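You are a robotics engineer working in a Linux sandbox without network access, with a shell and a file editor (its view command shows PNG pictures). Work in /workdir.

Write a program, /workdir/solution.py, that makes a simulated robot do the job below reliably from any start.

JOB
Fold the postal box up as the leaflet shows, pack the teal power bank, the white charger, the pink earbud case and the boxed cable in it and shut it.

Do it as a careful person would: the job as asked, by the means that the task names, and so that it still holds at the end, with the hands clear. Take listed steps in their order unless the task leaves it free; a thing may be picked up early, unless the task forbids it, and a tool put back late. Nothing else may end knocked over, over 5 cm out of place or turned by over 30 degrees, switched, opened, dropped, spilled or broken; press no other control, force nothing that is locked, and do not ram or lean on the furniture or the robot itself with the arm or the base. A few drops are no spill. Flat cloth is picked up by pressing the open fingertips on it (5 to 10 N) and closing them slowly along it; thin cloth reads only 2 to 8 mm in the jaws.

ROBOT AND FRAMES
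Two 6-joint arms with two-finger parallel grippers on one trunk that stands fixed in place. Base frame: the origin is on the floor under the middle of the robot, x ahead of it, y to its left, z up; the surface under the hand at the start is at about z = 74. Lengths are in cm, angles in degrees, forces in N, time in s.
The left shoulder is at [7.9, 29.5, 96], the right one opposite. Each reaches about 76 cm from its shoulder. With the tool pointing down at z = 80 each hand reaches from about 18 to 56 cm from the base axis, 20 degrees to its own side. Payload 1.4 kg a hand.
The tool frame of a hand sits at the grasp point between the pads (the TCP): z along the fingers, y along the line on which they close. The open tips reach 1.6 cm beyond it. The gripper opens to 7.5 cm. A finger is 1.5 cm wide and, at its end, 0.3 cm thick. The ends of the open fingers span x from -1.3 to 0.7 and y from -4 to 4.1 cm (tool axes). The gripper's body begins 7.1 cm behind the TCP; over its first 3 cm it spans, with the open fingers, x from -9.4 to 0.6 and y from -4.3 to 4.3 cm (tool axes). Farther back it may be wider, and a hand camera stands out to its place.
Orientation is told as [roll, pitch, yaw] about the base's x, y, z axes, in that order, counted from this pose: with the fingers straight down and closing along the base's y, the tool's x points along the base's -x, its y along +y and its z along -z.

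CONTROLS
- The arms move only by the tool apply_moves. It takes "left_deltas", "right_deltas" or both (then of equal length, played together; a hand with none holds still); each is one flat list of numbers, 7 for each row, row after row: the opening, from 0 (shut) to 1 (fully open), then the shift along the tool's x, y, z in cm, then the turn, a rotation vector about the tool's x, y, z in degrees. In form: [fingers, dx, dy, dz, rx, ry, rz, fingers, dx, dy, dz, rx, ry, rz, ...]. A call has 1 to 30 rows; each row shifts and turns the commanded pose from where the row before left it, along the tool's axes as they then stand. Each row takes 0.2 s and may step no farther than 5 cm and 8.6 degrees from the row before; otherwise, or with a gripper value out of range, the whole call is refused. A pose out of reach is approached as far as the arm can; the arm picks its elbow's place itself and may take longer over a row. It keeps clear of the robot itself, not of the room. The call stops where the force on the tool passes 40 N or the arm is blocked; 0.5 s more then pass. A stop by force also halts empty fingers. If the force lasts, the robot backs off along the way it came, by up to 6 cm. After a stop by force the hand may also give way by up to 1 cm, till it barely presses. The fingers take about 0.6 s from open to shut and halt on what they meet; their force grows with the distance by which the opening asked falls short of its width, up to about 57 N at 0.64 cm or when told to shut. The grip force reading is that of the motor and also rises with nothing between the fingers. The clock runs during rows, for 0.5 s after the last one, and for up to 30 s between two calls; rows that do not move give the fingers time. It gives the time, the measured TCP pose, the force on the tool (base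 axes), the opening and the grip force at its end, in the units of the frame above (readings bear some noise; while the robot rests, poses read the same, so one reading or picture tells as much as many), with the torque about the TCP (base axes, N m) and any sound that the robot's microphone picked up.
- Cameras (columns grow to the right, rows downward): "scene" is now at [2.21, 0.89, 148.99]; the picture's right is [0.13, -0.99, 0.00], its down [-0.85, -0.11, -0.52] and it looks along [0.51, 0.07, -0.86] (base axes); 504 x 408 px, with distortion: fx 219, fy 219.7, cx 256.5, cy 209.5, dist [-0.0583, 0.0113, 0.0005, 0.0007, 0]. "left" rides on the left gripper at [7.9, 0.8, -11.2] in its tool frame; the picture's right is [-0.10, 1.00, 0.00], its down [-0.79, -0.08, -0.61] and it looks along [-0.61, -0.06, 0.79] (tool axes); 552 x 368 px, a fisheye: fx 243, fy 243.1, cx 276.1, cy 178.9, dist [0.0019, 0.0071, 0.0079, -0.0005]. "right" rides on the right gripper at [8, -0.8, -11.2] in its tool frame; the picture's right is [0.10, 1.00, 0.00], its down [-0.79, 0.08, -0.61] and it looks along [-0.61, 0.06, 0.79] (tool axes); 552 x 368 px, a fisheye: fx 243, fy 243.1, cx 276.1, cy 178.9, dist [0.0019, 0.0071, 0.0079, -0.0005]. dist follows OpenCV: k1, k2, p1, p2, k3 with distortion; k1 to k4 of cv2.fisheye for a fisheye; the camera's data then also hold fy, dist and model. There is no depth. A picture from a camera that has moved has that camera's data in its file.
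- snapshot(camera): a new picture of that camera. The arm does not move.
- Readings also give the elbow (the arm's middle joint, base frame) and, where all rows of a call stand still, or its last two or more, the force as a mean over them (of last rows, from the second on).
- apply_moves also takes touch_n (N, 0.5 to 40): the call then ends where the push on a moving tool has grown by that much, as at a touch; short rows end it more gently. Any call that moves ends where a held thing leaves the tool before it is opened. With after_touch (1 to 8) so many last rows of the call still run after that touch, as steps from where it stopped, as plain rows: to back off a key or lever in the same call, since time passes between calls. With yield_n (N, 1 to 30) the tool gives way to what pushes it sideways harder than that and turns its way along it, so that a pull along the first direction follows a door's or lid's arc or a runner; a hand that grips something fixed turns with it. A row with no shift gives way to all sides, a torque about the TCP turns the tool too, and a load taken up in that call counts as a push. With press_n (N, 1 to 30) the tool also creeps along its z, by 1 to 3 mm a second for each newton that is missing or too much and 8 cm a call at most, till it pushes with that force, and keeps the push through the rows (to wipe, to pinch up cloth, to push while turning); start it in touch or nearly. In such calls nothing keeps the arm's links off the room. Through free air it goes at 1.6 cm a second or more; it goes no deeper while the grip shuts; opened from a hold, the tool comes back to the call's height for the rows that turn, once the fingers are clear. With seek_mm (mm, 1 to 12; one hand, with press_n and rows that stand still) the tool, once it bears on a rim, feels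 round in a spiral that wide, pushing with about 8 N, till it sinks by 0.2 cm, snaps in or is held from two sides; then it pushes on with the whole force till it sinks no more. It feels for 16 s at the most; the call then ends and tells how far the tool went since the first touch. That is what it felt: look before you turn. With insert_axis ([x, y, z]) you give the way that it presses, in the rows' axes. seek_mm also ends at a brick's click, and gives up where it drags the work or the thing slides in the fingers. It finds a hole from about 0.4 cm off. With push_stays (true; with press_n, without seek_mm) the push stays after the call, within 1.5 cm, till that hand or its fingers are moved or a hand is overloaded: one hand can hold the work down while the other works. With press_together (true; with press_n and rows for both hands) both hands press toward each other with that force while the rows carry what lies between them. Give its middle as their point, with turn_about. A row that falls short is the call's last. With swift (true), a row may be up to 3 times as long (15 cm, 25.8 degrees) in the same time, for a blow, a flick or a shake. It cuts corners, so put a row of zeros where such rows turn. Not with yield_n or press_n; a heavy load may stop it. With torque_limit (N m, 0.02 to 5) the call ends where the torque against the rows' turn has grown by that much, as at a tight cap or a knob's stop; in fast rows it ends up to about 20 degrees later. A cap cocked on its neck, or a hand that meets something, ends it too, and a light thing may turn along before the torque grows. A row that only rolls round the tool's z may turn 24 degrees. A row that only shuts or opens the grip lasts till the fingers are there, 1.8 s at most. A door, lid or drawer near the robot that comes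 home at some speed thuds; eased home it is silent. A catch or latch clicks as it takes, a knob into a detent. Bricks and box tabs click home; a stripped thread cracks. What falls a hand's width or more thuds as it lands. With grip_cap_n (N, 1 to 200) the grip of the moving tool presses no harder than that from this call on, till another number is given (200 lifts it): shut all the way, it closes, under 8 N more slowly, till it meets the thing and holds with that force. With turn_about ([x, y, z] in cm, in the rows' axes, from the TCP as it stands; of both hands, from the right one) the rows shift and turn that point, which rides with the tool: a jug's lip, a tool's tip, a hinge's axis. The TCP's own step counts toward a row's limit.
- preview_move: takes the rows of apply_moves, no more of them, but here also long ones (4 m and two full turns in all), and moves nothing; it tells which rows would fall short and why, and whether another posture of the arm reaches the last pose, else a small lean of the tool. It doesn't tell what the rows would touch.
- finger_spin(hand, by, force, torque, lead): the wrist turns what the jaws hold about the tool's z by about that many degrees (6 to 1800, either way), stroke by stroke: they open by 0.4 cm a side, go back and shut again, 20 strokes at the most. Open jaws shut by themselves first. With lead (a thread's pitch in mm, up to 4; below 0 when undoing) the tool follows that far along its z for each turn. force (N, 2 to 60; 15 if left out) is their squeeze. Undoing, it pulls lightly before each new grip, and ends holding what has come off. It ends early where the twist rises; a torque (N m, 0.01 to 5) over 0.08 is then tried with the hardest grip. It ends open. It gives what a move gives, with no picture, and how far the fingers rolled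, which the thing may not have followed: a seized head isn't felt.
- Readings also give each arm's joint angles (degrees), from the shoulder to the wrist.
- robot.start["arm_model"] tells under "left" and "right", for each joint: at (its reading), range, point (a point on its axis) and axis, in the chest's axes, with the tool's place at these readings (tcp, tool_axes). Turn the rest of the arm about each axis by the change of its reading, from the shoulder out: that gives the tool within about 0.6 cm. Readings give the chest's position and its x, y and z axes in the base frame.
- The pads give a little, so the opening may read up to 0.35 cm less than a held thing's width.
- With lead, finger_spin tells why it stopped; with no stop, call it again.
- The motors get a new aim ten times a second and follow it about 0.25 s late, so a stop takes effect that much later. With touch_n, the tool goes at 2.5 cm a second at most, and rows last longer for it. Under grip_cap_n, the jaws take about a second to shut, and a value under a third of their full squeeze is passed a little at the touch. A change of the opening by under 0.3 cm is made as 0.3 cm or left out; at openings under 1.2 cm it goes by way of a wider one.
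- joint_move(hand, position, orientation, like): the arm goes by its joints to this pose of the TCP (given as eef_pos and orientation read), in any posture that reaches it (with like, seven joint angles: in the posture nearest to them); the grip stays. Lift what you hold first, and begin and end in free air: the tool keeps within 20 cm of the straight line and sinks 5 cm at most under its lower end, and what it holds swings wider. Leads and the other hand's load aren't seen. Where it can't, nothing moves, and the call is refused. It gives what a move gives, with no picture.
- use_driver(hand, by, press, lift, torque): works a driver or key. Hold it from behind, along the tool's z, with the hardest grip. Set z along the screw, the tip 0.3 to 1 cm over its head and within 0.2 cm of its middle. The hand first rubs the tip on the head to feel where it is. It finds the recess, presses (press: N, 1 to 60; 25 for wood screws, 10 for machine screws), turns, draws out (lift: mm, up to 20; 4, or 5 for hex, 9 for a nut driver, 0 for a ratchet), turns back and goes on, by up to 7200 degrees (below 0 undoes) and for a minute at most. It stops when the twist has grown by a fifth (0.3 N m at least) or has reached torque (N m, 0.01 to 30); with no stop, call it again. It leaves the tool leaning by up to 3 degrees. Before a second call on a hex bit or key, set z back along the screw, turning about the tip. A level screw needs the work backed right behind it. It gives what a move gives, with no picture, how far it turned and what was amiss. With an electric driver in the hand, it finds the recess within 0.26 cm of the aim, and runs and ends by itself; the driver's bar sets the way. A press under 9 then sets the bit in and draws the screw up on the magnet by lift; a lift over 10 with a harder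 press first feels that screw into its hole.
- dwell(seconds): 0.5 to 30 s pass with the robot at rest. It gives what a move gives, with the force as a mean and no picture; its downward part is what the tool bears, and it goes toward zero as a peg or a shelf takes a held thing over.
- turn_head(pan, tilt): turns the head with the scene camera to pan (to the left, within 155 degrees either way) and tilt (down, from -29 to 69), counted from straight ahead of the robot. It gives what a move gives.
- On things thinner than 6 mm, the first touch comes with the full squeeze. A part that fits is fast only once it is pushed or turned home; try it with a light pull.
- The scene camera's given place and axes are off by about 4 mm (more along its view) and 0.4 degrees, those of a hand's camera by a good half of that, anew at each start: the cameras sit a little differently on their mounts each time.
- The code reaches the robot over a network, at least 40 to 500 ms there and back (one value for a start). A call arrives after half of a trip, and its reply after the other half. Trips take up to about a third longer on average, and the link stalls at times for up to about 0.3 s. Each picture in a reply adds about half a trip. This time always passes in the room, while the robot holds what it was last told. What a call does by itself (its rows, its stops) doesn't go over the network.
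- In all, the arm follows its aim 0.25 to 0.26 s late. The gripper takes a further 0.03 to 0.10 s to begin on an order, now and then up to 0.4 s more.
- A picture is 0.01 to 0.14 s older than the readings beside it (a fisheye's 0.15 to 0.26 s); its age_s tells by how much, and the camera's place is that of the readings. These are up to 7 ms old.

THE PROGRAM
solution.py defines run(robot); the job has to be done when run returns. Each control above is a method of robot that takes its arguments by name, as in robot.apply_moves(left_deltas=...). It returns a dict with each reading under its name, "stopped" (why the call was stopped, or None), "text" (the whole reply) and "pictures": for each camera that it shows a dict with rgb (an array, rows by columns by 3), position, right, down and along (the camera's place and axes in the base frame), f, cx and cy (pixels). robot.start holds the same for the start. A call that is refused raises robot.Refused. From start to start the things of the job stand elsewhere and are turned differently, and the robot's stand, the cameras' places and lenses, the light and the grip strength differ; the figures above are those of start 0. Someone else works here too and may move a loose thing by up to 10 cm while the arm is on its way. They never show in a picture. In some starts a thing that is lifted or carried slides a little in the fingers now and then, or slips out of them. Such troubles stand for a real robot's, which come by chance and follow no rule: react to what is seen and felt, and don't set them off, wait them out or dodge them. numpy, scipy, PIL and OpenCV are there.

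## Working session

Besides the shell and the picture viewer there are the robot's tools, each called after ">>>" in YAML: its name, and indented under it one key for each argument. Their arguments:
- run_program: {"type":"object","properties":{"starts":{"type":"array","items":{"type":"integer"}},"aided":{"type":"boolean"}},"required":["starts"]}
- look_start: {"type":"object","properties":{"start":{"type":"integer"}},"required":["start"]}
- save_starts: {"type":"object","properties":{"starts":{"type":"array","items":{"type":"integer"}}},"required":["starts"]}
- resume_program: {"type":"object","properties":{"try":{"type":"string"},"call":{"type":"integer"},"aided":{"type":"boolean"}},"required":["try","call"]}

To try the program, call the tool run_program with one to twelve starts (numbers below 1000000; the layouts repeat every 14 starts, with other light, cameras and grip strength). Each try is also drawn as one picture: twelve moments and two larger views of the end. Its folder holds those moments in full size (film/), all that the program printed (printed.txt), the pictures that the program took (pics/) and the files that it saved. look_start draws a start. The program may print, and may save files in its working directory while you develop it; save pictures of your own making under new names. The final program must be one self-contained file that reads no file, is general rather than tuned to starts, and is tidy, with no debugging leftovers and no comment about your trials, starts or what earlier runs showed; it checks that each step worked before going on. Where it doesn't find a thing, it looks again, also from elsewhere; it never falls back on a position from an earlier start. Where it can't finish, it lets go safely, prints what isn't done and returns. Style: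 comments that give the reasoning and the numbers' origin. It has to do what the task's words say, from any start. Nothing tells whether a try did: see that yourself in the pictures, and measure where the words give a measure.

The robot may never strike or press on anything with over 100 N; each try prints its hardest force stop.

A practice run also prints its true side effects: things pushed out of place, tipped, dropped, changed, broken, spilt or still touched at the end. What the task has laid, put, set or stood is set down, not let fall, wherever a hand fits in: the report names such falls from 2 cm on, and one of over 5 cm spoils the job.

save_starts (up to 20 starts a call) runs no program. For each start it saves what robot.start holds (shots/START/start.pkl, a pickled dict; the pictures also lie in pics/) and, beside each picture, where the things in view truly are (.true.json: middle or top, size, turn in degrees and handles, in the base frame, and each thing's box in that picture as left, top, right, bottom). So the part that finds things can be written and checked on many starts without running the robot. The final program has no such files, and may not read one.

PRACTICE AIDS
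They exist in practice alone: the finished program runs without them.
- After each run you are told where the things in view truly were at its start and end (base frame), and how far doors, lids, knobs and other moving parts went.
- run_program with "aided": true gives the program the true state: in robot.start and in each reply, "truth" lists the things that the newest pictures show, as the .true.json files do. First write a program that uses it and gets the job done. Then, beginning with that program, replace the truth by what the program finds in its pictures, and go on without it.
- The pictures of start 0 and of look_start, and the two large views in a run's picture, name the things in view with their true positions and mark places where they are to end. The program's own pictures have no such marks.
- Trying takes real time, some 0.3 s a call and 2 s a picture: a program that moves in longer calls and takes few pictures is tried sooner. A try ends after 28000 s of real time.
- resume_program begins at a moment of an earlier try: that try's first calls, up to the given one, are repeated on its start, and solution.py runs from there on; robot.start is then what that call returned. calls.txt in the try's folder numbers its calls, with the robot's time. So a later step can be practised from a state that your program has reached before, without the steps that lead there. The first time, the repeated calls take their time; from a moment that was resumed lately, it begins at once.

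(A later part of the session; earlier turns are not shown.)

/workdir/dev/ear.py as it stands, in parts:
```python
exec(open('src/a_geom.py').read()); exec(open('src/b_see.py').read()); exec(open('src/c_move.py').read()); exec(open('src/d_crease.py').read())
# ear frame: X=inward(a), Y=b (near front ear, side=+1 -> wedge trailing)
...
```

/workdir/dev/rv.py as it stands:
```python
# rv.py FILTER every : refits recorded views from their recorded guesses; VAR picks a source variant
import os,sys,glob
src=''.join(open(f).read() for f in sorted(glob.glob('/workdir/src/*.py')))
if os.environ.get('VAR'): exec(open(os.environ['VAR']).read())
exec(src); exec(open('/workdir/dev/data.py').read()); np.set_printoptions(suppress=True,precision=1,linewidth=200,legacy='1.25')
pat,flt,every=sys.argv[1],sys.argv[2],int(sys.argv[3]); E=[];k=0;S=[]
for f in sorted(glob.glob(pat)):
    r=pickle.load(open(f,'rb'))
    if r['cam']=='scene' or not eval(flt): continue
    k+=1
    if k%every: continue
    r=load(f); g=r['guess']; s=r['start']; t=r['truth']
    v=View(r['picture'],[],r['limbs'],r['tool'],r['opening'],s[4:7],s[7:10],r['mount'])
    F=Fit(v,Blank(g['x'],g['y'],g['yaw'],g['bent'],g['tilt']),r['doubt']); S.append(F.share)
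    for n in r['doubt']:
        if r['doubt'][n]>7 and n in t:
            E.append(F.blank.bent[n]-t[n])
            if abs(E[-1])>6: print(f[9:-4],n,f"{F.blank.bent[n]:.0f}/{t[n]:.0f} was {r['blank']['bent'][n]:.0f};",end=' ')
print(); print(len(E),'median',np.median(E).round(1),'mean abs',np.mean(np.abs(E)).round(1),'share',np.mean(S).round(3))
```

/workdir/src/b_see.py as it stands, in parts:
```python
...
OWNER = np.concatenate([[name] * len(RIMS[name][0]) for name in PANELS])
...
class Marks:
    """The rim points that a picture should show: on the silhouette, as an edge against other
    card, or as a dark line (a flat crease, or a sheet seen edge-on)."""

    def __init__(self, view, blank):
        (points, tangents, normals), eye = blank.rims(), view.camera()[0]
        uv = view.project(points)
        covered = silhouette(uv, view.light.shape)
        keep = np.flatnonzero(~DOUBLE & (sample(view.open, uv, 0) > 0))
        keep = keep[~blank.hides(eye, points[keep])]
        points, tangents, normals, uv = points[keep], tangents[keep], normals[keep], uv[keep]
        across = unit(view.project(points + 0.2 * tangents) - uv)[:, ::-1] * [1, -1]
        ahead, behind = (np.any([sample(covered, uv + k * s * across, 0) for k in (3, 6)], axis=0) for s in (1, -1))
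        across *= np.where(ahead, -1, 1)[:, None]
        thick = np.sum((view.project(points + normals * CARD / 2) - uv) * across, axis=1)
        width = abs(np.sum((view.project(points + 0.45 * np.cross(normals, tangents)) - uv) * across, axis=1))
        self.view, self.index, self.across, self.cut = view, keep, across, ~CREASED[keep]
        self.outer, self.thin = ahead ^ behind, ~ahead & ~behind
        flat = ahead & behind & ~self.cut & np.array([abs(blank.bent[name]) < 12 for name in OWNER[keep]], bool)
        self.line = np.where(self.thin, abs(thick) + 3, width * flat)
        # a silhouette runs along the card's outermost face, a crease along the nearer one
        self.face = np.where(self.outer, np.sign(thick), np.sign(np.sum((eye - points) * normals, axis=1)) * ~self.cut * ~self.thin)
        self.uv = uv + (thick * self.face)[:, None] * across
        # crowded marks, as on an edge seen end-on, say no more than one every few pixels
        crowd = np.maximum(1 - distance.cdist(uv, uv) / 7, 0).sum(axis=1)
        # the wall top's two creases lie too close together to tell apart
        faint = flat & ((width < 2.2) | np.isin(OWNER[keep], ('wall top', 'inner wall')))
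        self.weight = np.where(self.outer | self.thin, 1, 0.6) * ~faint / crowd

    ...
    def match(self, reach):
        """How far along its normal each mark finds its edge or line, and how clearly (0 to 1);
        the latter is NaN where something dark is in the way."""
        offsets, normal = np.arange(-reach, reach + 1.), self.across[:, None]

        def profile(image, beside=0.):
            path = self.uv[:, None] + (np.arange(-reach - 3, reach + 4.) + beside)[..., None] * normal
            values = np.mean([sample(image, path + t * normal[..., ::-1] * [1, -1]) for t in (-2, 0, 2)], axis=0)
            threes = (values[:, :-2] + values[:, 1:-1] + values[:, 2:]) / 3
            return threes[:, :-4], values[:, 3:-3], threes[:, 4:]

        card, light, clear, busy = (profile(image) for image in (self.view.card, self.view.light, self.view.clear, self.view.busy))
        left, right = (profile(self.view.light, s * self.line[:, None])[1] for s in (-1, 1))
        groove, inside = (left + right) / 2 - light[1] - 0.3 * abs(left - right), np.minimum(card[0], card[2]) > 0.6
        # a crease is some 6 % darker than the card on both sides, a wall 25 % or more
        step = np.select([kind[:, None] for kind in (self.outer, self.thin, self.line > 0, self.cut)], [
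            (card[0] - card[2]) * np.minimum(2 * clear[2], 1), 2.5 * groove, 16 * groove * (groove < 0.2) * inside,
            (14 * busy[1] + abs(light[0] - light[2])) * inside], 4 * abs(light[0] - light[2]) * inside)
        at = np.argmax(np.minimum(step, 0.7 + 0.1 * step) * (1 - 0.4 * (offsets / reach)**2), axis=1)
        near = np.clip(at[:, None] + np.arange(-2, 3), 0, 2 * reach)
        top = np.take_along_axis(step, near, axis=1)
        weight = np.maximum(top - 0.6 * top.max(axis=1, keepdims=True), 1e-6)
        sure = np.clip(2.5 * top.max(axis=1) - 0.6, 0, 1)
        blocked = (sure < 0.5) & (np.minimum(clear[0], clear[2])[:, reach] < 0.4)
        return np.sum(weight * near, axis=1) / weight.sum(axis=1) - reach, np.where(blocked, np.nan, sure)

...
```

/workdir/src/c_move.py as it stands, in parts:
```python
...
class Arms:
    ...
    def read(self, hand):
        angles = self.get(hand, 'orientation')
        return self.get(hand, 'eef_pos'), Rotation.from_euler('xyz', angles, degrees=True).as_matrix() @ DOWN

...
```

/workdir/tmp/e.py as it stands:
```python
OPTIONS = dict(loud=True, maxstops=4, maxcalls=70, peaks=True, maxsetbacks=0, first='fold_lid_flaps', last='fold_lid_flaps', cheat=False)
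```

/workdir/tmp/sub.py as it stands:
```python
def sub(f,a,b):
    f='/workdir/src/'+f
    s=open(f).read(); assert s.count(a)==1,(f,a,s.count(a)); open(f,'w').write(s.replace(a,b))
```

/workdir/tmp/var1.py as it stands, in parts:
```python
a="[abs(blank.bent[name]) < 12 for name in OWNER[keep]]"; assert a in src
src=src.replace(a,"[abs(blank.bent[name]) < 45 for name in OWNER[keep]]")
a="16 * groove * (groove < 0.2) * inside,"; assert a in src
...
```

```bash
cd /workdir; cat > tmp/ed.py <<'E'
exec(open('tmp/sub.py').read())
sub('b_see.py', "[abs(blank.bent[name]) < 12 for name in OWNER[keep]]", "[abs(blank.bent[name]) < 45 for name in OWNER[keep]]")
sub('b_see.py', """            (card[0] - card[2]) * np.minimum(2 * clear[2], 1), 2.5 * groove, 16 * groove * (groove < 0.2) * inside,
            (14 * busy[1] + abs(light[0] - light[2])) * inside], 4 * abs(light[0] - light[2]) * inside)""",
"""            (card[0] - card[2]) * np.minimum(2 * clear[2], 1), 2.5 * groove, np.maximum(16 * groove * (groove < 0.2), 4 * shade) * inside,
            (14 * busy[1] + shade) * inside], 4 * shade * inside)""")
sub('b_see.py', "        # a crease is some 6 %", "        shade = abs(light[0] - light[2])\n        # a crease is some 6 %")
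sub('b_see.py', "or as a dark line (a flat crease,", "or as a dark line (a shallow crease,")
E
python tmp/ed.py; echo "OPTIONS = dict(loud=False, steps=False, maxstops=12, maxcalls=1250, lids=True, states=True, maxsetbacks=2)" > tmp/e.py; python dev/mock.py 27 20 | tail -3; ./mk.sh tmp/e.py; cat > tmp/var0.py <<'E'
src=''.join(open(f).read() for f in sorted(glob.glob('/workdir/src/a*.py')))+open('/workdir/src_102/b_see.py').read()
E
F="r['who'][1]!='inspect' and r['who'][1]!='align' and max(r['doubt'].values())>7"
(python dev/rv.py 'runs/102_*/v*.pkl' "$F" 1 > tmp/a.txt; VAR=tmp/var0.py python dev/rv.py 'runs/102_*/v*.pkl' "$F" 1 > tmp/b.txt) 2>&1 &
```

```text
79/? 79/? p 53/?,? 88/?,? 53/?,? 88/?,? p clicks 9 90/?,?,? 53/? 88/? 53/? 88/? 35,7/?,? 103/? 103/? 53/? boxe in pink in whit in teal hook teal in ajar 0,88/?,?,? calls 283 time 578
The box is folded, packed and shut.
```

>>> run_program:
  starts: [14,15,17,18,19,20,22,23,24,25,26,27]
  aided: true

```text
start 14: the program ran to its end; ended at 606 s after 511 calls; force stops 0; side effects: return box inner is still touched; picture: runs/104_start14/film.png
truly, at the start (base frame, cm): postal box middle [42.1, -12.9, 74.1], turned 176.0 degrees; teal power bank middle [62.7, 11.8, 75.7], turned 148.0 degrees; postal box inside top [42.0, -13.1, 74.3], turned 176.0 degrees; white charger middle [55.9, 16.0, 75.7], turned 148.0 degrees; pink earbud case middle [49.6, 20.0, 75.7], turned 148.0 degrees; boxed cable middle [42.8, 24.2, 75.6], turned 148.0 degrees; postal box right front ear middle [31.3, -0.9, 74.1], turned to -0.0 degrees (shut 90.0, open 0.0); postal box right side middle [30.5, -12.1, 74.1], turned to 0.0 degrees (shut 90.0, open 0.0); postal box front wall middle [42.8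, -1.8, 74.1], turned to -0.0 degrees (shut 90.0, open 0.0); postal box wall top middle [43.0, 0.9, 74.1], turned to -0.0 degrees (shut 90.0, open 0.0); postal box inner wall middle [43.2, 3.6, 74.1], turned to 0.0 degrees (shut 90.0, open 0.0); postal box right back ear middle [29.8, -23.1, 74.1], turned to 0.0 degrees (shut 90.0, open 0.0); work tray middle [52.9, 18.4, 74.3], turned 148.0 degrees; postal box back wall middle [41.3, -23.9, 74.1], turned to -0.0 degrees (shut 90.0, open 0.0); postal box left front ear middle [54.4, -2.5, 74.1], turned to -0.0 degrees (shut 90.0, open 0.0); postal box left side middle [53.6, -13.7, 74.1], turned to 0.0 degrees (shut 90.0, open 0.0)
truly, at the end (base frame, cm): postal box middle [38.3, -24.2, 74.2], turned 178.0 degrees; teal power bank middle [62.7, 11.8, 75.7], turned 148.0 degrees; postal box inside top [38.3, -24.4, 74.3], turned 178.0 degrees; white charger middle [55.9, 16.0, 75.7], turned 148.0 degrees; pink earbud case middle [49.6, 20.0, 75.7], turned 148.0 degrees; boxed cable middle [42.8, 24.2, 75.6], turned 148.0 degrees; postal box inner wall middle [38.8, -7.7, 74.1], turned to 0.3 degrees (shut 90.0, open 0.0); postal box left side middle [48.0, -24.6, 76.5], turned to 75.3 degrees (shut 90.0, open 0.0); postal box wall top middle [38.7, -10.4, 74.1], turned to -0.2 degrees (shut 90.0, open 0.0); postal box left front ear middle [46.3, -14.2, 77.0], turned to 48.1 degrees (shut 90.0, open 0.0); postal box front wall middle [38.6, -13.2, 74.2], turned to -0.0 degrees (shut 90.0, open 0.0); postal box right front ear middle [31.6, -15.6, 77.2], turned to 89.1 degrees (shut 90.0, open 0.0); postal box left back ear middle [47.6, -35.6, 76.5], turned to 0.1 degrees (shut 90.0, open 0.0); postal box right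 side middle [28.5, -23.9, 76.5], turned to 75.0 degrees (shut 90.0, open 0.0); postal box back wall middle [37.9, -35.3, 74.2], turned to 0.0 degrees (shut 90.0, open 0.0); postal box right back ear middle [28.1, -34.9, 76.5], turned to -0.7 degrees (shut 90.0, open 0.0)
truly, parts that move: postal box right front ear turns from 90 (shut) to 0 (open) degrees: -0 at the start, -3.8 to 169.4 on the way, 89.1 at the end; postal box right side turns from 90 (shut) to 0 (open) degrees: 0 at the start, 0 to 136.4 on the way, 75 at the end; postal box front wall turns from 90 (shut) to 0 (open) degrees: -0 at the start, -4.7 to 1.4 on the way, -0 at the end; postal box wall top turns from 90 (shut) to 0 (open) degrees: -0 at the start, -0.3 to 2.1 on the way, -0.2 at the end; postal box inner wall turns from 90 (shut) to 0 (open) degrees: 0 at the start, 0 to 3.5 on the way, 0.3 at the end; postal box right back ear turns from 90 (shut) to 0 (open) degrees: 0 at the start, -3.8 to 0.2 on the way, -0.7 at the end; postal box back wall turns from 90 (shut) to 0 (open) degrees: -0 at the start, -1.5 to 0.2 on the way, 0 at the end; postal box left front ear turns from 90 (shut) to 0 (open) degrees: -0 at the start, -0 to 99.8 on the way, 48.1 at the end

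[ns@7] 4/6 11/14 26/29 54/55 75/76 78/79 
[fs@167] 8/8 10/8 13/12 19/18 32/28 40/37 70/70 74/75 
[bring@420] p 
[nfe@436] 53/51,75 93/89,75 
[bring@464] 
[ffe@471] STOP twist right hand OOR: row 8  53/51,75 STOP travel right hand OOR: row 18 STOP settle right hand OOR: row 1  STOP hem right hand OOR: row 2  STOP hem right hand OOR: row 4  STOP hem right hand OOR: row 2  STOP hem right hand OOR: row 2  STOP hem right hand OOR: row 2  53/51,75 STOP travel right hand OOR: row 4  STOP settle right hand OOR: row 1  STOP hem right hand OOR: row 4  STOP hem right hand OOR: row 1  STOP hem right hand OOR: row 4

start 15: the program ran to its end; ended at 821 s after 678 calls; force stops 12, the hardest at 55 N; side effects: return box inner is still touched; return box right side is still touched; picture: runs/104_start15/film.png
truly, at the start (base frame, cm): postal box middle [35.1, -6.6, 74.1], turned -164.0 degrees; teal power bank middle [55.1, 28.7, 75.7], turned -170.0 degrees; postal box inside top [35.2, -6.7, 74.3], turned -164.0 degrees; white charger middle [47.3, 27.3, 75.7], turned -170.0 degrees; pink earbud case middle [40.0, 26.1, 75.7], turned -170.0 degrees; boxed cable middle [32.1, 24.8, 75.6], turned -170.0 degrees; postal box right front ear middle [20.9, 1.1, 74.1], turned to -0.0 degrees (shut 90.0, open 0.0); postal box front wall middle [32.1, 4.1, 74.1], turned to -0.0 degrees (shut 90.0, open 0.0); postal box right side middle [24.0, -9.7, 74.1], turned to 0.0 degrees (shut 90.0, open 0.0); postal box wall top middle [31.4, 6.7, 74.1], turned to -0.0 degrees (shut 90.0, open 0.0); postal box inner wall middle [30.6, 9.3, 74.1], turned to 0.0 degrees (shut 90.0, open 0.0); postal box left front ear middle [43.2, 7.4, 74.1], turned to -0.0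 degrees (shut 90.0, open 0.0); postal box right back ear middle [27.0, -20.3, 74.1], turned to 0.0 degrees (shut 90.0, open 0.0); postal box left side middle [46.3, -3.4, 74.1], turned to 0.0 degrees (shut 90.0, open 0.0); postal box back wall middle [38.1, -17.2, 74.1], turned to -0.0 degrees (shut 90.0, open 0.0); postal box left back ear middle [49.2, -14.0, 74.1], turned to 0.0 degrees (shut 90.0, open 0.0)
truly, at the end (base frame, cm): postal box middle [40.0, -15.0, 74.1], turned 178.0 degrees; teal power bank middle [55.1, 28.7, 75.7], turned -170.0 degrees; postal box inside top [40.0, -15.2, 74.3], turned 178.0 degrees; white charger middle [47.3, 27.3, 75.7], turned -170.0 degrees; boxed cable middle [32.1, 24.8, 75.6], turned -170.0 degrees; postal box inner wall middle [40.1, -9.4, 78.8], turned to 1.2 degrees (shut 90.0, open 0.0); postal box right side middle [30.9, -14.7, 76.6], turned to 91.6 degrees (shut 90.0, open 0.0); postal box wall top middle [40.2, -6.8, 78.9], turned to 91.2 degrees (shut 90.0, open 0.0); postal box front wall middle [40.2, -6.4, 76.6], turned to 90.6 degrees (shut 90.0, open 0.0); postal box right front ear middle [34.1, -6.6, 76.5], turned to 92.4 degrees (shut 90.0, open 0.0); postal box right back ear middle [30.6, -25.8, 76.5], turned to -0.5 degrees (shut 90.0, open 0.0); postal box left front ear middle [47.0, -8.7, 76.5], turned to 129.1 degrees (shut 90.0, open 0.0); postal box back wall middle [39.7, -26.1, 74.2], turned to 0.1 degrees (shut 90.0, open 0.0); postal box left side middle [49.1, -15.3, 76.6], turned to 91.6 degrees (shut 90.0, open 0.0); postal box right lid wing middle [28.8, -36.6, 74.2], turned to 0.1 degrees (shut 90.0, open 0.0); postal box left back ear middle [48.8, -26.3, 76.5], turned to -0.2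 degrees (shut 90.0, open 0.0)
truly, parts that move: postal box right front ear turns from 90 (shut) to 0 (open) degrees: -0 at the start, -5.1 to 169 on the way, 92.4 at the end; postal box front wall turns from 90 (shut) to 0 (open) degrees: -0 at the start, -1.3 to 91.8 on the way, 90.6 at the end; postal box right side turns from 90 (shut) to 0 (open) degrees: 0 at the start, 0 to 137 on the way, 91.6 at the end; postal box wall top turns from 90 (shut) to 0 (open) degrees: -0 at the start, -0.4 to 102.4 on the way, 91.2 at the end; postal box inner wall turns from 90 (shut) to 0 (open) degrees: 0 at the start, -5 to 12.3 on the way, 1.2 at the end; postal box left front ear turns from 90 (shut) to 0 (open) degrees: -0 at the start, -0.2 to 168.9 on the way, 129.1 at the end; postal box right back ear turns from 90 (shut) to 0 (open) degrees: 0 at the start, -5.1 to 0.2 on the way, -0.5 at the end; postal box left side turns from 90 (shut) to 0 (open) degrees: 0 at the start, 0 to 134.2 on the way, 91.6 at the end

[ns@7] 6/7 14/14 29/29 38/37 STOP bear  1 (right hand): force 40 N  38/37 69/71 78/79 79/80 
[fs@203] 3/1 10/8 11/10 20/20 34/33 45/45 72/70 78/77 
[bring@441] p 
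[nfe@457] 55/51,78 90/88,77 
[bring@486] 
[ffe@493] 53/51,76 STOP settle right hand OOR: row 1  90/88,72 
[bring@522] p 
[front@536] STOP roll_front w 1 (left hand): force 43 N  STOP seat_tabs w 5 (left hand): force 49 N  STOP seat_tabs w 5 (left hand): force 45 N  STOP seat_tabs  12 (left hand): force 42 N  STOP seat_tabs w 3 (left hand): force 55 N  clicks 0 51/49,52,1 
[bring@598] 
[front@601] STOP roll_front w 1 (left hand): force 43 N  STOP seat_tabs w 6 (left hand): force 53 N  STOP seat_tabs w 6 (left hand): force 50 N  STOP seat_tabs  13 (left hand): force 41 N  STOP seat_tabs w 3 (left hand): force 55 N  clicks 0 53/52,59,1 
[bring@652] 
[front@655] STOP roll_front w 1 (left hand): force 44 N

start 17: the program ran to its end; ended at 723 s after 571 calls; force stops 13, the hardest at 60 N; side effects: return box inner is still touched; return box right side is still touched; picture: runs/104_start17/film.png
truly, at the start (base frame, cm): postal box middle [48.0, -6.6, 74.1], turned -178.0 degrees; teal power bank middle [50.2, 21.2, 75.7], turned 24.0 degrees; postal box inside top [48.0, -6.8, 74.3], turned -178.0 degrees; white charger middle [57.5, 24.5, 75.7], turned 24.0 degrees; pink earbud case middle [64.3, 27.4, 75.7], turned 24.0 degrees; boxed cable middle [71.6, 30.6, 75.6], turned 24.0 degrees; postal box right side middle [36.5, -7.0, 74.1], turned to 0.0 degrees (shut 90.0, open 0.0); postal box right front ear middle [36.1, 4.2, 74.1], turned to -0.0 degrees (shut 90.0, open 0.0); postal box right back ear middle [36.8, -18.0, 74.1], turned to 0.0 degrees (shut 90.0, open 0.0); postal box front wall middle [47.7, 4.4, 74.1], turned to -0.0 degrees (shut 90.0, open 0.0); postal box inner wall middle [47.5, 9.9, 74.1], turned to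 0.0 degrees (shut 90.0, open 0.0); postal box wall top middle [47.6, 7.2, 74.1], turned to -0.0 degrees (shut 90.0, open 0.0); work tray middle [61.2, 25.6, 74.3], turned 24.0 degrees; postal box back wall middle [48.4, -17.7, 74.1], turned to -0.0 degrees (shut 90.0, open 0.0); postal box right lid wing middle [38.1, -28.9, 74.1], turned to 0.0 degrees (shut 90.0, open 0.0); postal box lid middle [48.7, -28.3, 74.1], turned to 0.0 degrees (shut 90.0, open 0.0)
truly, at the end (base frame, cm): postal box middle [38.4, -14.9, 74.1], turned 179.0 degrees; teal power bank middle [50.2, 21.2, 75.7], turned 24.0 degrees; postal box inside top [38.4, -15.1, 74.3], turned 179.0 degrees; white charger middle [57.5, 24.5, 75.7], turned 24.0 degrees; pink earbud case middle [64.3, 27.4, 75.7], turned 24.0 degrees; boxed cable middle [71.6, 30.6, 75.6], turned 24.0 degrees; postal box inner wall middle [38.6, -9.0, 79.2], turned to 8.7 degrees (shut 90.0, open 0.0); postal box right side middle [29.4, -14.7, 76.6], turned to 92.0 degrees (shut 90.0, open 0.0); postal box wall top middle [38.6, -6.3, 79.0], turned to 83.1 degrees (shut 90.0, open 0.0); postal box front wall middle [38.6, -6.1, 76.6], turned to 86.0 degrees (shut 90.0, open 0.0); postal box right front ear middle [32.5, -6.5, 76.4], turned to 89.5 degrees (shut 90.0, open 0.0); postal box right back ear middle [29.1, -25.7, 76.5], turned to -0.7 degrees (shut 90.0, open 0.0); postal box left front ear middle [45.1, -7.6, 76.7], turned to 106.7 degrees (shut 90.0, open 0.0); postal box back wall middle [38.2, -26.0, 74.2], turned to 0.0 degrees (shut 90.0, open 0.0); postal box left side middle [47.7, -15.1, 76.6], turned to 86.8 degrees (shut 90.0, open 0.0); postal box right lid wing middle [27.4, -36.6, 74.2],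 turned to 0.1 degrees (shut 90.0, open 0.0)
truly, parts that move: postal box right side turns from 90 (shut) to 0 (open) degrees: 0 at the start, 0 to 136.8 on the way, 92 at the end; postal box right front ear turns from 90 (shut) to 0 (open) degrees: -0 at the start, -4.6 to 169 on the way, 89.5 at the end; postal box right back ear turns from 90 (shut) to 0 (open) degrees: 0 at the start, -4.6 to 0.1 on the way, -0.7 at the end; postal box front wall turns from 90 (shut) to 0 (open) degrees: -0 at the start, -0.8 to 91.4 on the way, 86 at the end; postal box inner wall turns from 90 (shut) to 0 (open) degrees: 0 at the start, 0 to 12.8 on the way, 8.7 at the end; postal box wall top turns from 90 (shut) to 0 (open) degrees: -0 at the start, -0.4 to 102 on the way, 83.1 at the end; postal box back wall turns from 90 (shut) to 0 (open) degrees: -0 at the start, -1.5 to 0.3 on the way, 0 at the end; postal box right lid wing turns from 90 (shut) to 0 (open) degrees: 0 at the start, 0 to 0.1 on the way, 0.1 at the end

[ns@7] 9/10 11/13 41/40 69/72 76/79 78/80 
[fs@194] 12/12 31/28 41/37 70/70 79/78 
[bring@335] p 
[nfe@351] 53/50,76 92/89,75 
[bring@379] 
[ffe@386] 53/51,76 90/89,72 
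[bring@415] p 
[front@427] STOP roll_front w 1 (left hand): force 45 N  STOP seat_tabs w 5 (left hand): force 47 N  STOP seat_tabs w 5 (left hand): force 47 N  STOP seat_tabs  13 (left hand): force 44 N  STOP seat_tabs w 3 (left hand): force 60 N  clicks 0 52/52,55,1 
[bring@489] 
[front@492] STOP roll_front w 1 (left hand): force 44 N  STOP seat_tabs w 5 (left hand): force 53 N  STOP seat_tabs w 6 (left hand): force 47 N  STOP seat_tabs  15 (left hand): force 43 N  STOP seat_tabs w 3 (left hand): force 54 N  clicks 0 51/52,60,1 
[bring@541] 
[front@544] STOP roll_front w 1 (left hand): force 47 N  STOP seat_tabs w 6 (left hand): force 46 N  STOP seat_tabs w 5 (left hand): force 49 N

start 18: the program ran to its end; ended at 789 s after 581 calls; force stops 13, the hardest at 58 N; side effects: return box inner is still touched; return box right side is still touched; picture: runs/104_start18/film.png
truly, at the start (base frame, cm): postal box middle [44.1, -13.5, 74.1], turned 174.0 degrees; teal power bank middle [61.0, 15.6, 75.7], turned 169.0 degrees; postal box inside top [44.1, -13.7, 74.3], turned 174.0 degrees; white charger middle [53.1, 17.0, 75.7], turned 169.0 degrees; pink earbud case middle [45.9, 18.5, 75.7], turned 169.0 degrees; boxed cable middle [38.0, 20.1, 75.6], turned 169.0 degrees; postal box right side middle [32.6, -12.3, 74.1], turned to 0.0 degrees (shut 90.0, open 0.0); postal box right front ear middle [33.8, -1.1, 74.1], turned to -0.0 degrees (shut 90.0, open 0.0); postal box right back ear middle [31.5, -23.3, 74.1], turned to 0.0 degrees (shut 90.0, open 0.0); work tray middle [49.5, 18.2, 74.3], turned 169.0 degrees; postal box front wall middle [45.3, -2.5, 74.1], turned to -0.0 degrees (shut 90.0, open 0.0); postal box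 wall top middle [45.5, 0.2, 74.1], turned to -0.0 degrees (shut 90.0, open 0.0); postal box back wall middle [42.9, -24.6, 74.1], turned to -0.0 degrees (shut 90.0, open 0.0); postal box inner wall middle [45.8, 2.9, 74.1], turned to 0.0 degrees (shut 90.0, open 0.0); postal box right lid wing middle [31.3, -34.3, 74.1], turned to 0.0 degrees (shut 90.0, open 0.0); postal box left side middle [55.6, -14.7, 74.1], turned to 0.0 degrees (shut 90.0, open 0.0)
truly, at the end (base frame, cm): postal box middle [40.4, -16.1, 74.1], turned 176.0 degrees; teal power bank middle [61.0, 15.6, 75.7], turned 169.0 degrees; postal box inside top [40.4, -16.2, 74.3], turned 176.0 degrees; white charger middle [53.1, 17.0, 75.7], turned 169.0 degrees; pink earbud case middle [45.9, 18.5, 75.7], turned 169.0 degrees; boxed cable middle [38.0, 20.1, 75.6], turned 169.0 degrees; postal box inner wall middle [40.8, -10.5, 78.8], turned to 1.9 degrees (shut 90.0, open 0.0); postal box right side middle [31.3, -15.4, 76.6], turned to 90.6 degrees (shut 90.0, open 0.0); postal box wall top middle [41.0, -7.8, 78.9], turned to 90.8 degrees (shut 90.0, open 0.0); postal box front wall middle [41.0, -7.5, 76.6], turned to 90.7 degrees (shut 90.0, open 0.0); postal box right front ear middle [34.8, -7.5, 76.5], turned to 93.6 degrees (shut 90.0, open 0.0); postal box right back ear middle [30.4, -26.4, 76.5], turned to -0.9 degrees (shut 90.0, open 0.0); postal box left front ear middle [47.6, -10.0, 76.5], turned to 127.1 degrees (shut 90.0, open 0.0); postal box back wall middle [39.6, -27.1, 74.2], turned to 0.0 degrees (shut 90.0, open 0.0); postal box left side middle [49.4, -16.7, 76.6], turned to 91.6 degrees (shut 90.0, open 0.0); postal box right lid wing middle [28.3, -37.2, 74.2],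 turned to 0.1 degrees (shut 90.0, open 0.0)
truly, parts that move: postal box right side turns from 90 (shut) to 0 (open) degrees: 0 at the start, 0 to 135 on the way, 90.6 at the end; postal box right front ear turns from 90 (shut) to 0 (open) degrees: -0 at the start, -1.3 to 168.9 on the way, 93.6 at the end; postal box right back ear turns from 90 (shut) to 0 (open) degrees: 0 at the start, -1.3 to 0.2 on the way, -0.9 at the end; postal box front wall turns from 90 (shut) to 0 (open) degrees: -0 at the start, -0.3 to 91.5 on the way, 90.7 at the end; postal box wall top turns from 90 (shut) to 0 (open) degrees: -0 at the start, -0.4 to 101.6 on the way, 90.8 at the end; postal box back wall turns from 90 (shut) to 0 (open) degrees: -0 at the start, -1.3 to 0.3 on the way, 0 at the end; postal box inner wall turns from 90 (shut) to 0 (open) degrees: 0 at the start, -0.1 to 14.1 on the way, 1.9 at the end; postal box right lid wing turns from 90 (shut) to 0 (open) degrees: 0 at the start, 0 to 0.1 on the way, 0.1 at the end

[ns@7] 4/7 11/14 39/39 75/76 75/78 
[fs@167] 1/1 4/5 21/20 37/37 74/75 75/77 
[bring@342] p 
[nfe@360] 53/51,72 91/89,69 
[bring@386] 
[ffe@396] 53/51,76 89/89,74 
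[bring@424] p 
[front@436] STOP roll_front w 1 (left hand): force 45 N  STOP seat_tabs w 5 (left hand): force 48 N  STOP seat_tabs w 5 (left hand): force 49 N  STOP seat_tabs  11 (left hand): force 42 N  STOP seat_tabs w 3 (left hand): force 58 N  clicks 0 52/51,53,1 
[bring@499] 
[front@502] STOP roll_front w 1 (left hand): force 48 N  STOP seat_tabs w 6 (left hand): force 48 N  STOP seat_tabs w 6 (left hand): force 43 N  STOP seat_tabs  16 (left hand): force 47 N  STOP seat_tabs w 3 (left hand): force 54 N  clicks 0 51/52,59,1 
[bring@551] 
[front@554] STOP roll_front w 1 (left hand): force 40 N  STOP seat_tabs w 6 (left hand): force 48 N  STOP seat_tabs w 6 (left hand): force 47 N

start 19: the program ran to its end; ended at 912 s after 686 calls; force stops 13, the hardest at 61 N; side effects: return box inner is still touched; return box right side is still touched; picture: runs/104_start19/film.png
truly, at the start (base frame, cm): postal box middle [49.1, -19.6, 74.1], turned 158.0 degrees; teal power bank middle [57.5, 8.3, 75.7], turned 148.0 degrees; postal box inside top [49.1, -19.7, 74.3], turned 158.0 degrees; white charger middle [50.6, 12.5, 75.7], turned 148.0 degrees; pink earbud case middle [44.4, 16.5, 75.7], turned 148.0 degrees; boxed cable middle [37.7, 20.8, 75.6], turned 148.0 degrees; postal box right side middle [38.4, -15.2, 74.1], turned to 0.0 degrees (shut 90.0, open 0.0); postal box right back ear middle [34.3, -25.5, 74.1], turned to 0.0 degrees (shut 90.0, open 0.0); postal box right front ear middle [42.6, -4.8, 74.1], turned to -0.0 degrees (shut 90.0, open 0.0); work tray middle [47.7, 14.9, 74.3], turned 148.0 degrees; postal box front wall middle [53.3, -9.3, 74.1], turned to -0.0 degrees (shut 90.0, open 0.0); postal box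 back wall middle [45.0, -29.8, 74.1], turned to -0.0 degrees (shut 90.0, open 0.0); postal box right lid wing middle [31.1, -36.0, 74.1], turned to 0.0 degrees (shut 90.0, open 0.0); postal box wall top middle [54.3, -6.7, 74.1], turned to -0.0 degrees (shut 90.0, open 0.0); postal box inner wall middle [55.3, -4.2, 74.1], turned to 0.0 degrees (shut 90.0, open 0.0); postal box lid middle [41.1, -39.6, 74.1], turned to 0.0 degrees (shut 90.0, open 0.0)
truly, at the end (base frame, cm): postal box middle [40.1, -15.3, 74.1], turned 175.0 degrees; teal power bank middle [57.5, 8.3, 75.7], turned 148.0 degrees; postal box inside top [40.1, -15.5, 74.3], turned 175.0 degrees; white charger middle [50.6, 12.5, 75.7], turned 148.0 degrees; pink earbud case middle [44.4, 16.5, 75.7], turned 148.0 degrees; postal box inner wall middle [40.6, -9.8, 78.9], turned to -0.2 degrees (shut 90.0, open 0.0); postal box wall top middle [40.9, -7.1, 78.9], turned to 90.7 degrees (shut 90.0, open 0.0); postal box right side middle [31.1, -14.5, 76.6], turned to 90.9 degrees (shut 90.0, open 0.0); postal box front wall middle [40.9, -6.7, 76.6], turned to 91.0 degrees (shut 90.0, open 0.0); postal box right front ear middle [34.6, -7.1, 76.5], turned to 102.9 degrees (shut 90.0, open 0.0); postal box right back ear middle [30.0, -25.5, 76.5], turned to -0.8 degrees (shut 90.0, open 0.0); postal box left front ear middle [47.3, -9.0, 76.5], turned to 118.5 degrees (shut 90.0, open 0.0); postal box back wall middle [39.1, -26.4, 74.2], turned to 0.1 degrees (shut 90.0, open 0.0); postal box left side middle [49.2, -16.2, 76.6], turned to 90.2 degrees (shut 90.0, open 0.0); postal box right lid wing middle [27.6, -36.2, 74.2], turned to 0.1 degrees (shut 90.0, open 0.0); postal box left back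 ear middle [48.2, -27.1, 76.5], turned to -0.2 degrees (shut 90.0, open 0.0)
truly, parts that move: postal box right side turns from 90 (shut) to 0 (open) degrees: 0 at the start, 0 to 136 on the way, 90.9 at the end; postal box right back ear turns from 90 (shut) to 0 (open) degrees: 0 at the start, -3 to 0.3 on the way, -0.8 at the end; postal box right front ear turns from 90 (shut) to 0 (open) degrees: -0 at the start, -3 to 168.5 on the way, 102.9 at the end; postal box front wall turns from 90 (shut) to 0 (open) degrees: -0 at the start, -0.1 to 91.7 on the way, 91 at the end; postal box back wall turns from 90 (shut) to 0 (open) degrees: -0 at the start, -1.5 to 0.3 on the way, 0.1 at the end; postal box right lid wing turns from 90 (shut) to 0 (open) degrees: 0 at the start, 0 to 0.1 on the way, 0.1 at the end; postal box wall top turns from 90 (shut) to 0 (open) degrees: -0 at the start, -0.2 to 97.6 on the way, 90.7 at the end; postal box inner wall turns from 90 (shut) to 0 (open) degrees: 0 at the start, -4.8 to 12.5 on the way, -0.2 at the end

[ns@7] 3/4 7/9 8/10 8/10 9/11 9/11 19/21 37/37 75/74 80/79 
[fs@276] 6/5 18/16 31/26 40/36 70/72 75/76 
[bring@440] p 
[nfe@461] 53/51,78 92/89,78 
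[bring@487] 
[ffe@498] 53/51,74 90/89,70 
[bring@524] p 
[front@536] STOP roll_front w 2 (left hand): force 41 N  STOP roll_front w 5 (left hand): force 48 N  STOP seat_tabs w 5 (left hand): force 50 N  STOP seat_tabs w 5 (left hand): force 52 N  STOP seat_tabs  12 (left hand): force 44 N  STOP seat_tabs w 3 (left hand): force 61 N  clicks 0 53/52,53,1 
[bring@600] 
[front@603] STOP roll_front w 2 (left hand): force 42 N  STOP roll_front w 5 (left hand): force 49 N  STOP seat_tabs w 6 (left hand): force 46 N  STOP seat_tabs w 5 (left hand): force 48 N  STOP seat_tabs  13 (left hand): force 44 N  STOP seat_tabs w 3 (left hand): force 58 N  clicks 0 54/53,56,1 
[bring@652] p 
[front@664] STOP roll_front w 2 (left hand): force 42 N

start 20: the program ran to its end; ended at 812 s after 529 calls; force stops 0; side effects: return box left side is still touched; picture: runs/104_start20/film.png
truly, at the start (base frame, cm): postal box middle [45.8, -15.0, 74.1], turned -178.0 degrees; teal power bank middle [52.9, 14.8, 75.7], turned 5.0 degrees; postal box inside top [45.8, -15.2, 74.3], turned -178.0 degrees; white charger middle [60.8, 15.6, 75.7], turned 5.0 degrees; pink earbud case middle [68.2, 16.1, 75.7], turned 5.0 degrees; boxed cable middle [76.2, 16.8, 75.6], turned 5.0 degrees; postal box right side middle [34.2, -15.5, 74.1], turned to 0.0 degrees (shut 90.0, open 0.0); postal box right back ear middle [34.7, -26.5, 74.1], turned to 0.0 degrees (shut 90.0, open 0.0); postal box right front ear middle [33.8, -4.3, 74.1], turned to -0.0 degrees (shut 90.0, open 0.0); postal box back wall middle [46.2, -26.1, 74.1], turned to -0.0 degrees (shut 90.0, open 0.0); postal box front wall middle [45.4, -4.0, 74.1], turned to -0.0 degrees (shut 90.0, open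 0.0); postal box wall top middle [45.2, -1.2, 74.1], turned to -0.0 degrees (shut 90.0, open 0.0); postal box inner wall middle [45.1, 1.5, 74.1], turned to 0.0 degrees (shut 90.0, open 0.0); postal box left side middle [57.3, -14.6, 74.1], turned to 0.0 degrees (shut 90.0, open 0.0); postal box right lid wing middle [36.1, -37.4, 74.1], turned to 0.0 degrees (shut 90.0, open 0.0); postal box lid middle [46.6, -36.7, 74.1], turned to 0.0 degrees (shut 90.0, open 0.0)
truly, at the end (base frame, cm): postal box middle [20.3, 2.2, 10.3], turned -2.0 degrees; teal power bank middle [52.9, 14.8, 75.7], turned 5.0 degrees; postal box inside top [20.2, 2.1, 10.2], turned -2.0 degrees; white charger middle [60.8, 15.6, 75.7], turned 5.0 degrees; pink earbud case middle [68.2, 16.1, 75.7], turned 5.0 degrees; boxed cable middle [76.2, 16.8, 75.6], turned 5.0 degrees
truly, parts that move: postal box right side turns from 90 (shut) to 0 (open) degrees: 0 at the start, 0 to 135.2 on the way, 69.8 at the end; postal box right back ear turns from 90 (shut) to 0 (open) degrees: 0 at the start, -1.8 to 0.1 on the way, -0.9 at the end; postal box right front ear turns from 90 (shut) to 0 (open) degrees: -0 at the start, -1.8 to 168.9 on the way, 88.7 at the end; postal box back wall turns from 90 (shut) to 0 (open) degrees: -0 at the start, -1.5 to 2.3 on the way, 0.3 at the end; postal box front wall turns from 90 (shut) to 0 (open) degrees: -0 at the start, -3.4 to 1.1 on the way, -1.3 at the end; postal box wall top turns from 90 (shut) to 0 (open) degrees: -0 at the start, -0.3 to 1.6 on the way, 0.3 at the end; postal box inner wall turns from 90 (shut) to 0 (open) degrees: 0 at the start, -0.5 to 2.7 on the way, 0.7 at the end; postal box left side turns from 90 (shut) to 0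 (open) degrees: 0 at the start, 0 to 135.6 on the way, 65.2 at the end

[ns@7] 12/12 13/13 14/14 14/14 34/34 71/72 78/78 
[fs@231] 11/10 16/16 34/32 50/52 81/79 
[bring@393] p 
[nfe@410] 52/51,72 92/89,70 
[bring@438] p 
[ffe@454] 53/51,77 61/59,63 66/61,74 89/91,65 
[bring@509] <v43 0.08 38.5> Setback: the box does not look as it should
<v44 0.00 42.4> Setback: the box is not to be seen
<v45 0.00 42.4> Setback: the box is not to be seen
END 529 -1?,0?,0?,0?,0?,0?

start 22: the program ran to its end; ended at 924 s after 704 calls; force stops 1, the hardest at 46 N; side effects: return box right side is still touched; picture: runs/104_start22/film.png
truly, at the start (base frame, cm): postal box middle [37.4, -21.5, 74.1], turned 167.0 degrees; teal power bank middle [68.8, 14.3, 75.7], turned -170.0 degrees; postal box inside top [37.3, -21.7, 74.3], turned 167.0 degrees; white charger middle [60.9, 12.8, 75.7], turned -170.0 degrees; pink earbud case middle [53.6, 11.7, 75.7], turned -170.0 degrees; boxed cable middle [45.7, 10.3, 75.6], turned -170.0 degrees; postal box right front ear middle [28.6, -8.0, 74.1], turned to -0.0 degrees (shut 90.0, open 0.0); postal box front wall middle [39.8, -10.7, 74.1], turned to -0.0 degrees (shut 90.0, open 0.0); postal box right side middle [26.1, -19.0, 74.1], turned to 0.0 degrees (shut 90.0, open 0.0); postal box wall top middle [40.4, -8.1, 74.1], turned to -0.0 degrees (shut 90.0, open 0.0); postal box inner wall middle [41.0, -5.4, 74.1], turned to -0.0 degrees (shut 90.0, open 0.0); postal box right back ear middle [23.7, -29.8, 74.1], turned to 0.0 degrees (shut 90.0, open 0.0); postal box left front ear middle [51.1, -13.1, 74.1], turned to -0.0 degrees (shut 90.0, open 0.0); postal box back wall middle [35.0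, -32.4, 74.1], turned to -0.0 degrees (shut 90.0, open 0.0); postal box left side middle [48.7, -24.1, 74.1], turned to 0.0 degrees (shut 90.0, open 0.0); postal box left back ear middle [46.2, -34.8, 74.1], turned to 0.0 degrees (shut 90.0, open 0.0)
truly, at the end (base frame, cm): postal box middle [41.6, -15.6, 74.1], turned 174.0 degrees; teal power bank middle [68.8, 14.3, 75.7], turned -170.0 degrees; postal box inside top [41.6, -15.7, 74.3], turned 174.0 degrees; white charger middle [60.9, 12.8, 75.7], turned -170.0 degrees; pink earbud case middle [53.6, 11.7, 75.7], turned -170.0 degrees; boxed cable middle [45.7, 10.3, 75.6], turned -170.0 degrees; postal box right side middle [32.6, -14.6, 76.6], turned to 90.9 degrees (shut 90.0, open 0.0); postal box front wall middle [42.7, -5.1, 75.7], turned to 40.8 degrees (shut 90.0, open 0.0); postal box inner wall middle [42.9, -3.1, 80.3], turned to -0.6 degrees (shut 90.0, open 0.0); postal box wall top middle [42.9, -3.3, 77.6], turned to 44.7 degrees (shut 90.0, open 0.0); postal box right front ear middle [36.3, -6.6, 76.5], turned to 88.5 degrees (shut 90.0, open 0.0); postal box right back ear middle [31.4, -25.6, 76.5], turned to -0.8 degrees (shut 90.0, open 0.0); postal box left front ear middle [49.3, -7.9, 77.2], turned to 88.4 degrees (shut 90.0, open 0.0); postal box back wall middle [40.5, -26.6, 74.1], turned to 0.1 degrees (shut 90.0, open 0.0); postal box left side middle [51.3, -16.6, 76.5], turned to 76.4 degrees (shut 90.0, open 0.0); postal box right lid wing middle [28.9, -36.3, 74.2], turned to 0.4 degrees (shut 90.0, open 0.0)
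truly, parts that move: postal box right front ear turns from 90 (shut) to 0 (open) degrees: -0 at the start, -2.6 to 168.3 on the way, 88.5 at the end; postal box front wall turns from 90 (shut) to 0 (open) degrees: -0 at the start, -0.5 to 92.4 on the way, 40.8 at the end; postal box right side turns from 90 (shut) to 0 (open) degrees: 0 at the start, 0 to 135.7 on the way, 90.9 at the end; postal box wall top turns from 90 (shut) to 0 (open) degrees: -0 at the start, -0.7 to 92.9 on the way, 44.7 at the end; postal box inner wall turns from 90 (shut) to 0 (open) degrees: -0 at the start, -2 to 13.1 on the way, -0.6 at the end; postal box right back ear turns from 90 (shut) to 0 (open) degrees: 0 at the start, -2.6 to 0.3 on the way, -0.8 at the end; postal box left front ear turns from 90 (shut) to 0 (open) degrees: -0 at the start, -0.1 to 169 on the way, 88.4 at the end; postal box back wall turns from 90 (shut) to 0 (open) degrees: -0 at the start, -0.7 to 2.5 on the way, 0.1 at the end

[ns@7] 7/8 7/9 11/14 27/28 43/42 73/72 79/79 
[fs@193] 11/8 15/10 17/12 32/26 38/35 70/71 76/77 
[bring@415] p 
[nfe@437] 53/52,77 92/89,75 
[bring@464] 
[ffe@477] 53/51,76 90/89,71 
[bring@506] p 
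[front@518] STOP roll_front can't take that pose f STOP roll_front can't take that pose f STOP seat_tabs can't take that pose f STOP seat_tabs can't take that pose f STOP seat_tabs can't take that pose f STOP seat_tabs w 2 (left hand): force 46 N  STOP seat_tabs can't take that pose f STOP seat_tabs can't take that pose f STOP seat_tabs can't take that pose f STOP seat_tabs can't take that pose f STOP seat_tabs can't take that pose f <v46 0.82 2.8> clicks 0 55/42,5,0 
[bring@582] p 
[front@594] clicks 0 42/41,44,-1 
[bring@667] p 
[front@679] STOP roll_front can't take that pose f STOP roll_front can't take that pose f

start 23: the program ran to its end; ended at 919 s after 770 calls; force stops 6, the hardest at 49 N; side effects: return box right side is still touched; picture: runs/104_start23/film.png
truly, at the start (base frame, cm): postal box middle [44.7, -12.9, 74.1], turned 174.0 degrees; teal power bank middle [60.9, 16.0, 75.7], turned 163.0 degrees; postal box inside top [44.7, -13.1, 74.3], turned 174.0 degrees; white charger middle [53.3, 18.3, 75.7], turned 163.0 degrees; pink earbud case middle [46.2, 20.6, 75.7], turned 163.0 degrees; boxed cable middle [38.6, 23.0, 75.6], turned 163.0 degrees; postal box right side middle [33.2, -11.7, 74.1], turned to 0.0 degrees (shut 90.0, open 0.0); postal box right front ear middle [34.4, -0.5, 74.1], turned to -0.0 degrees (shut 90.0, open 0.0); postal box right back ear middle [32.1, -22.7, 74.1], turned to 0.0 degrees (shut 90.0, open 0.0); postal box front wall middle [45.9, -1.9, 74.1], turned to -0.0 degrees (shut 90.0, open 0.0); postal box wall top middle [46.2, 0.8, 74.1], turned to -0.0 degrees (shut 90.0, open 0.0); postal box back wall middle [43.6, -23.9, 74.1], turned to -0.0 degrees (shut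 90.0, open 0.0); postal box inner wall middle [46.5, 3.5, 74.1], turned to 0.0 degrees (shut 90.0, open 0.0); postal box right lid wing middle [31.9, -33.6, 74.1], turned to 0.0 degrees (shut 90.0, open 0.0); postal box left side middle [56.2, -14.1, 74.1], turned to 0.0 degrees (shut 90.0, open 0.0); postal box lid middle [42.5, -34.4, 74.1], turned to 0.0 degrees (shut 90.0, open 0.0)
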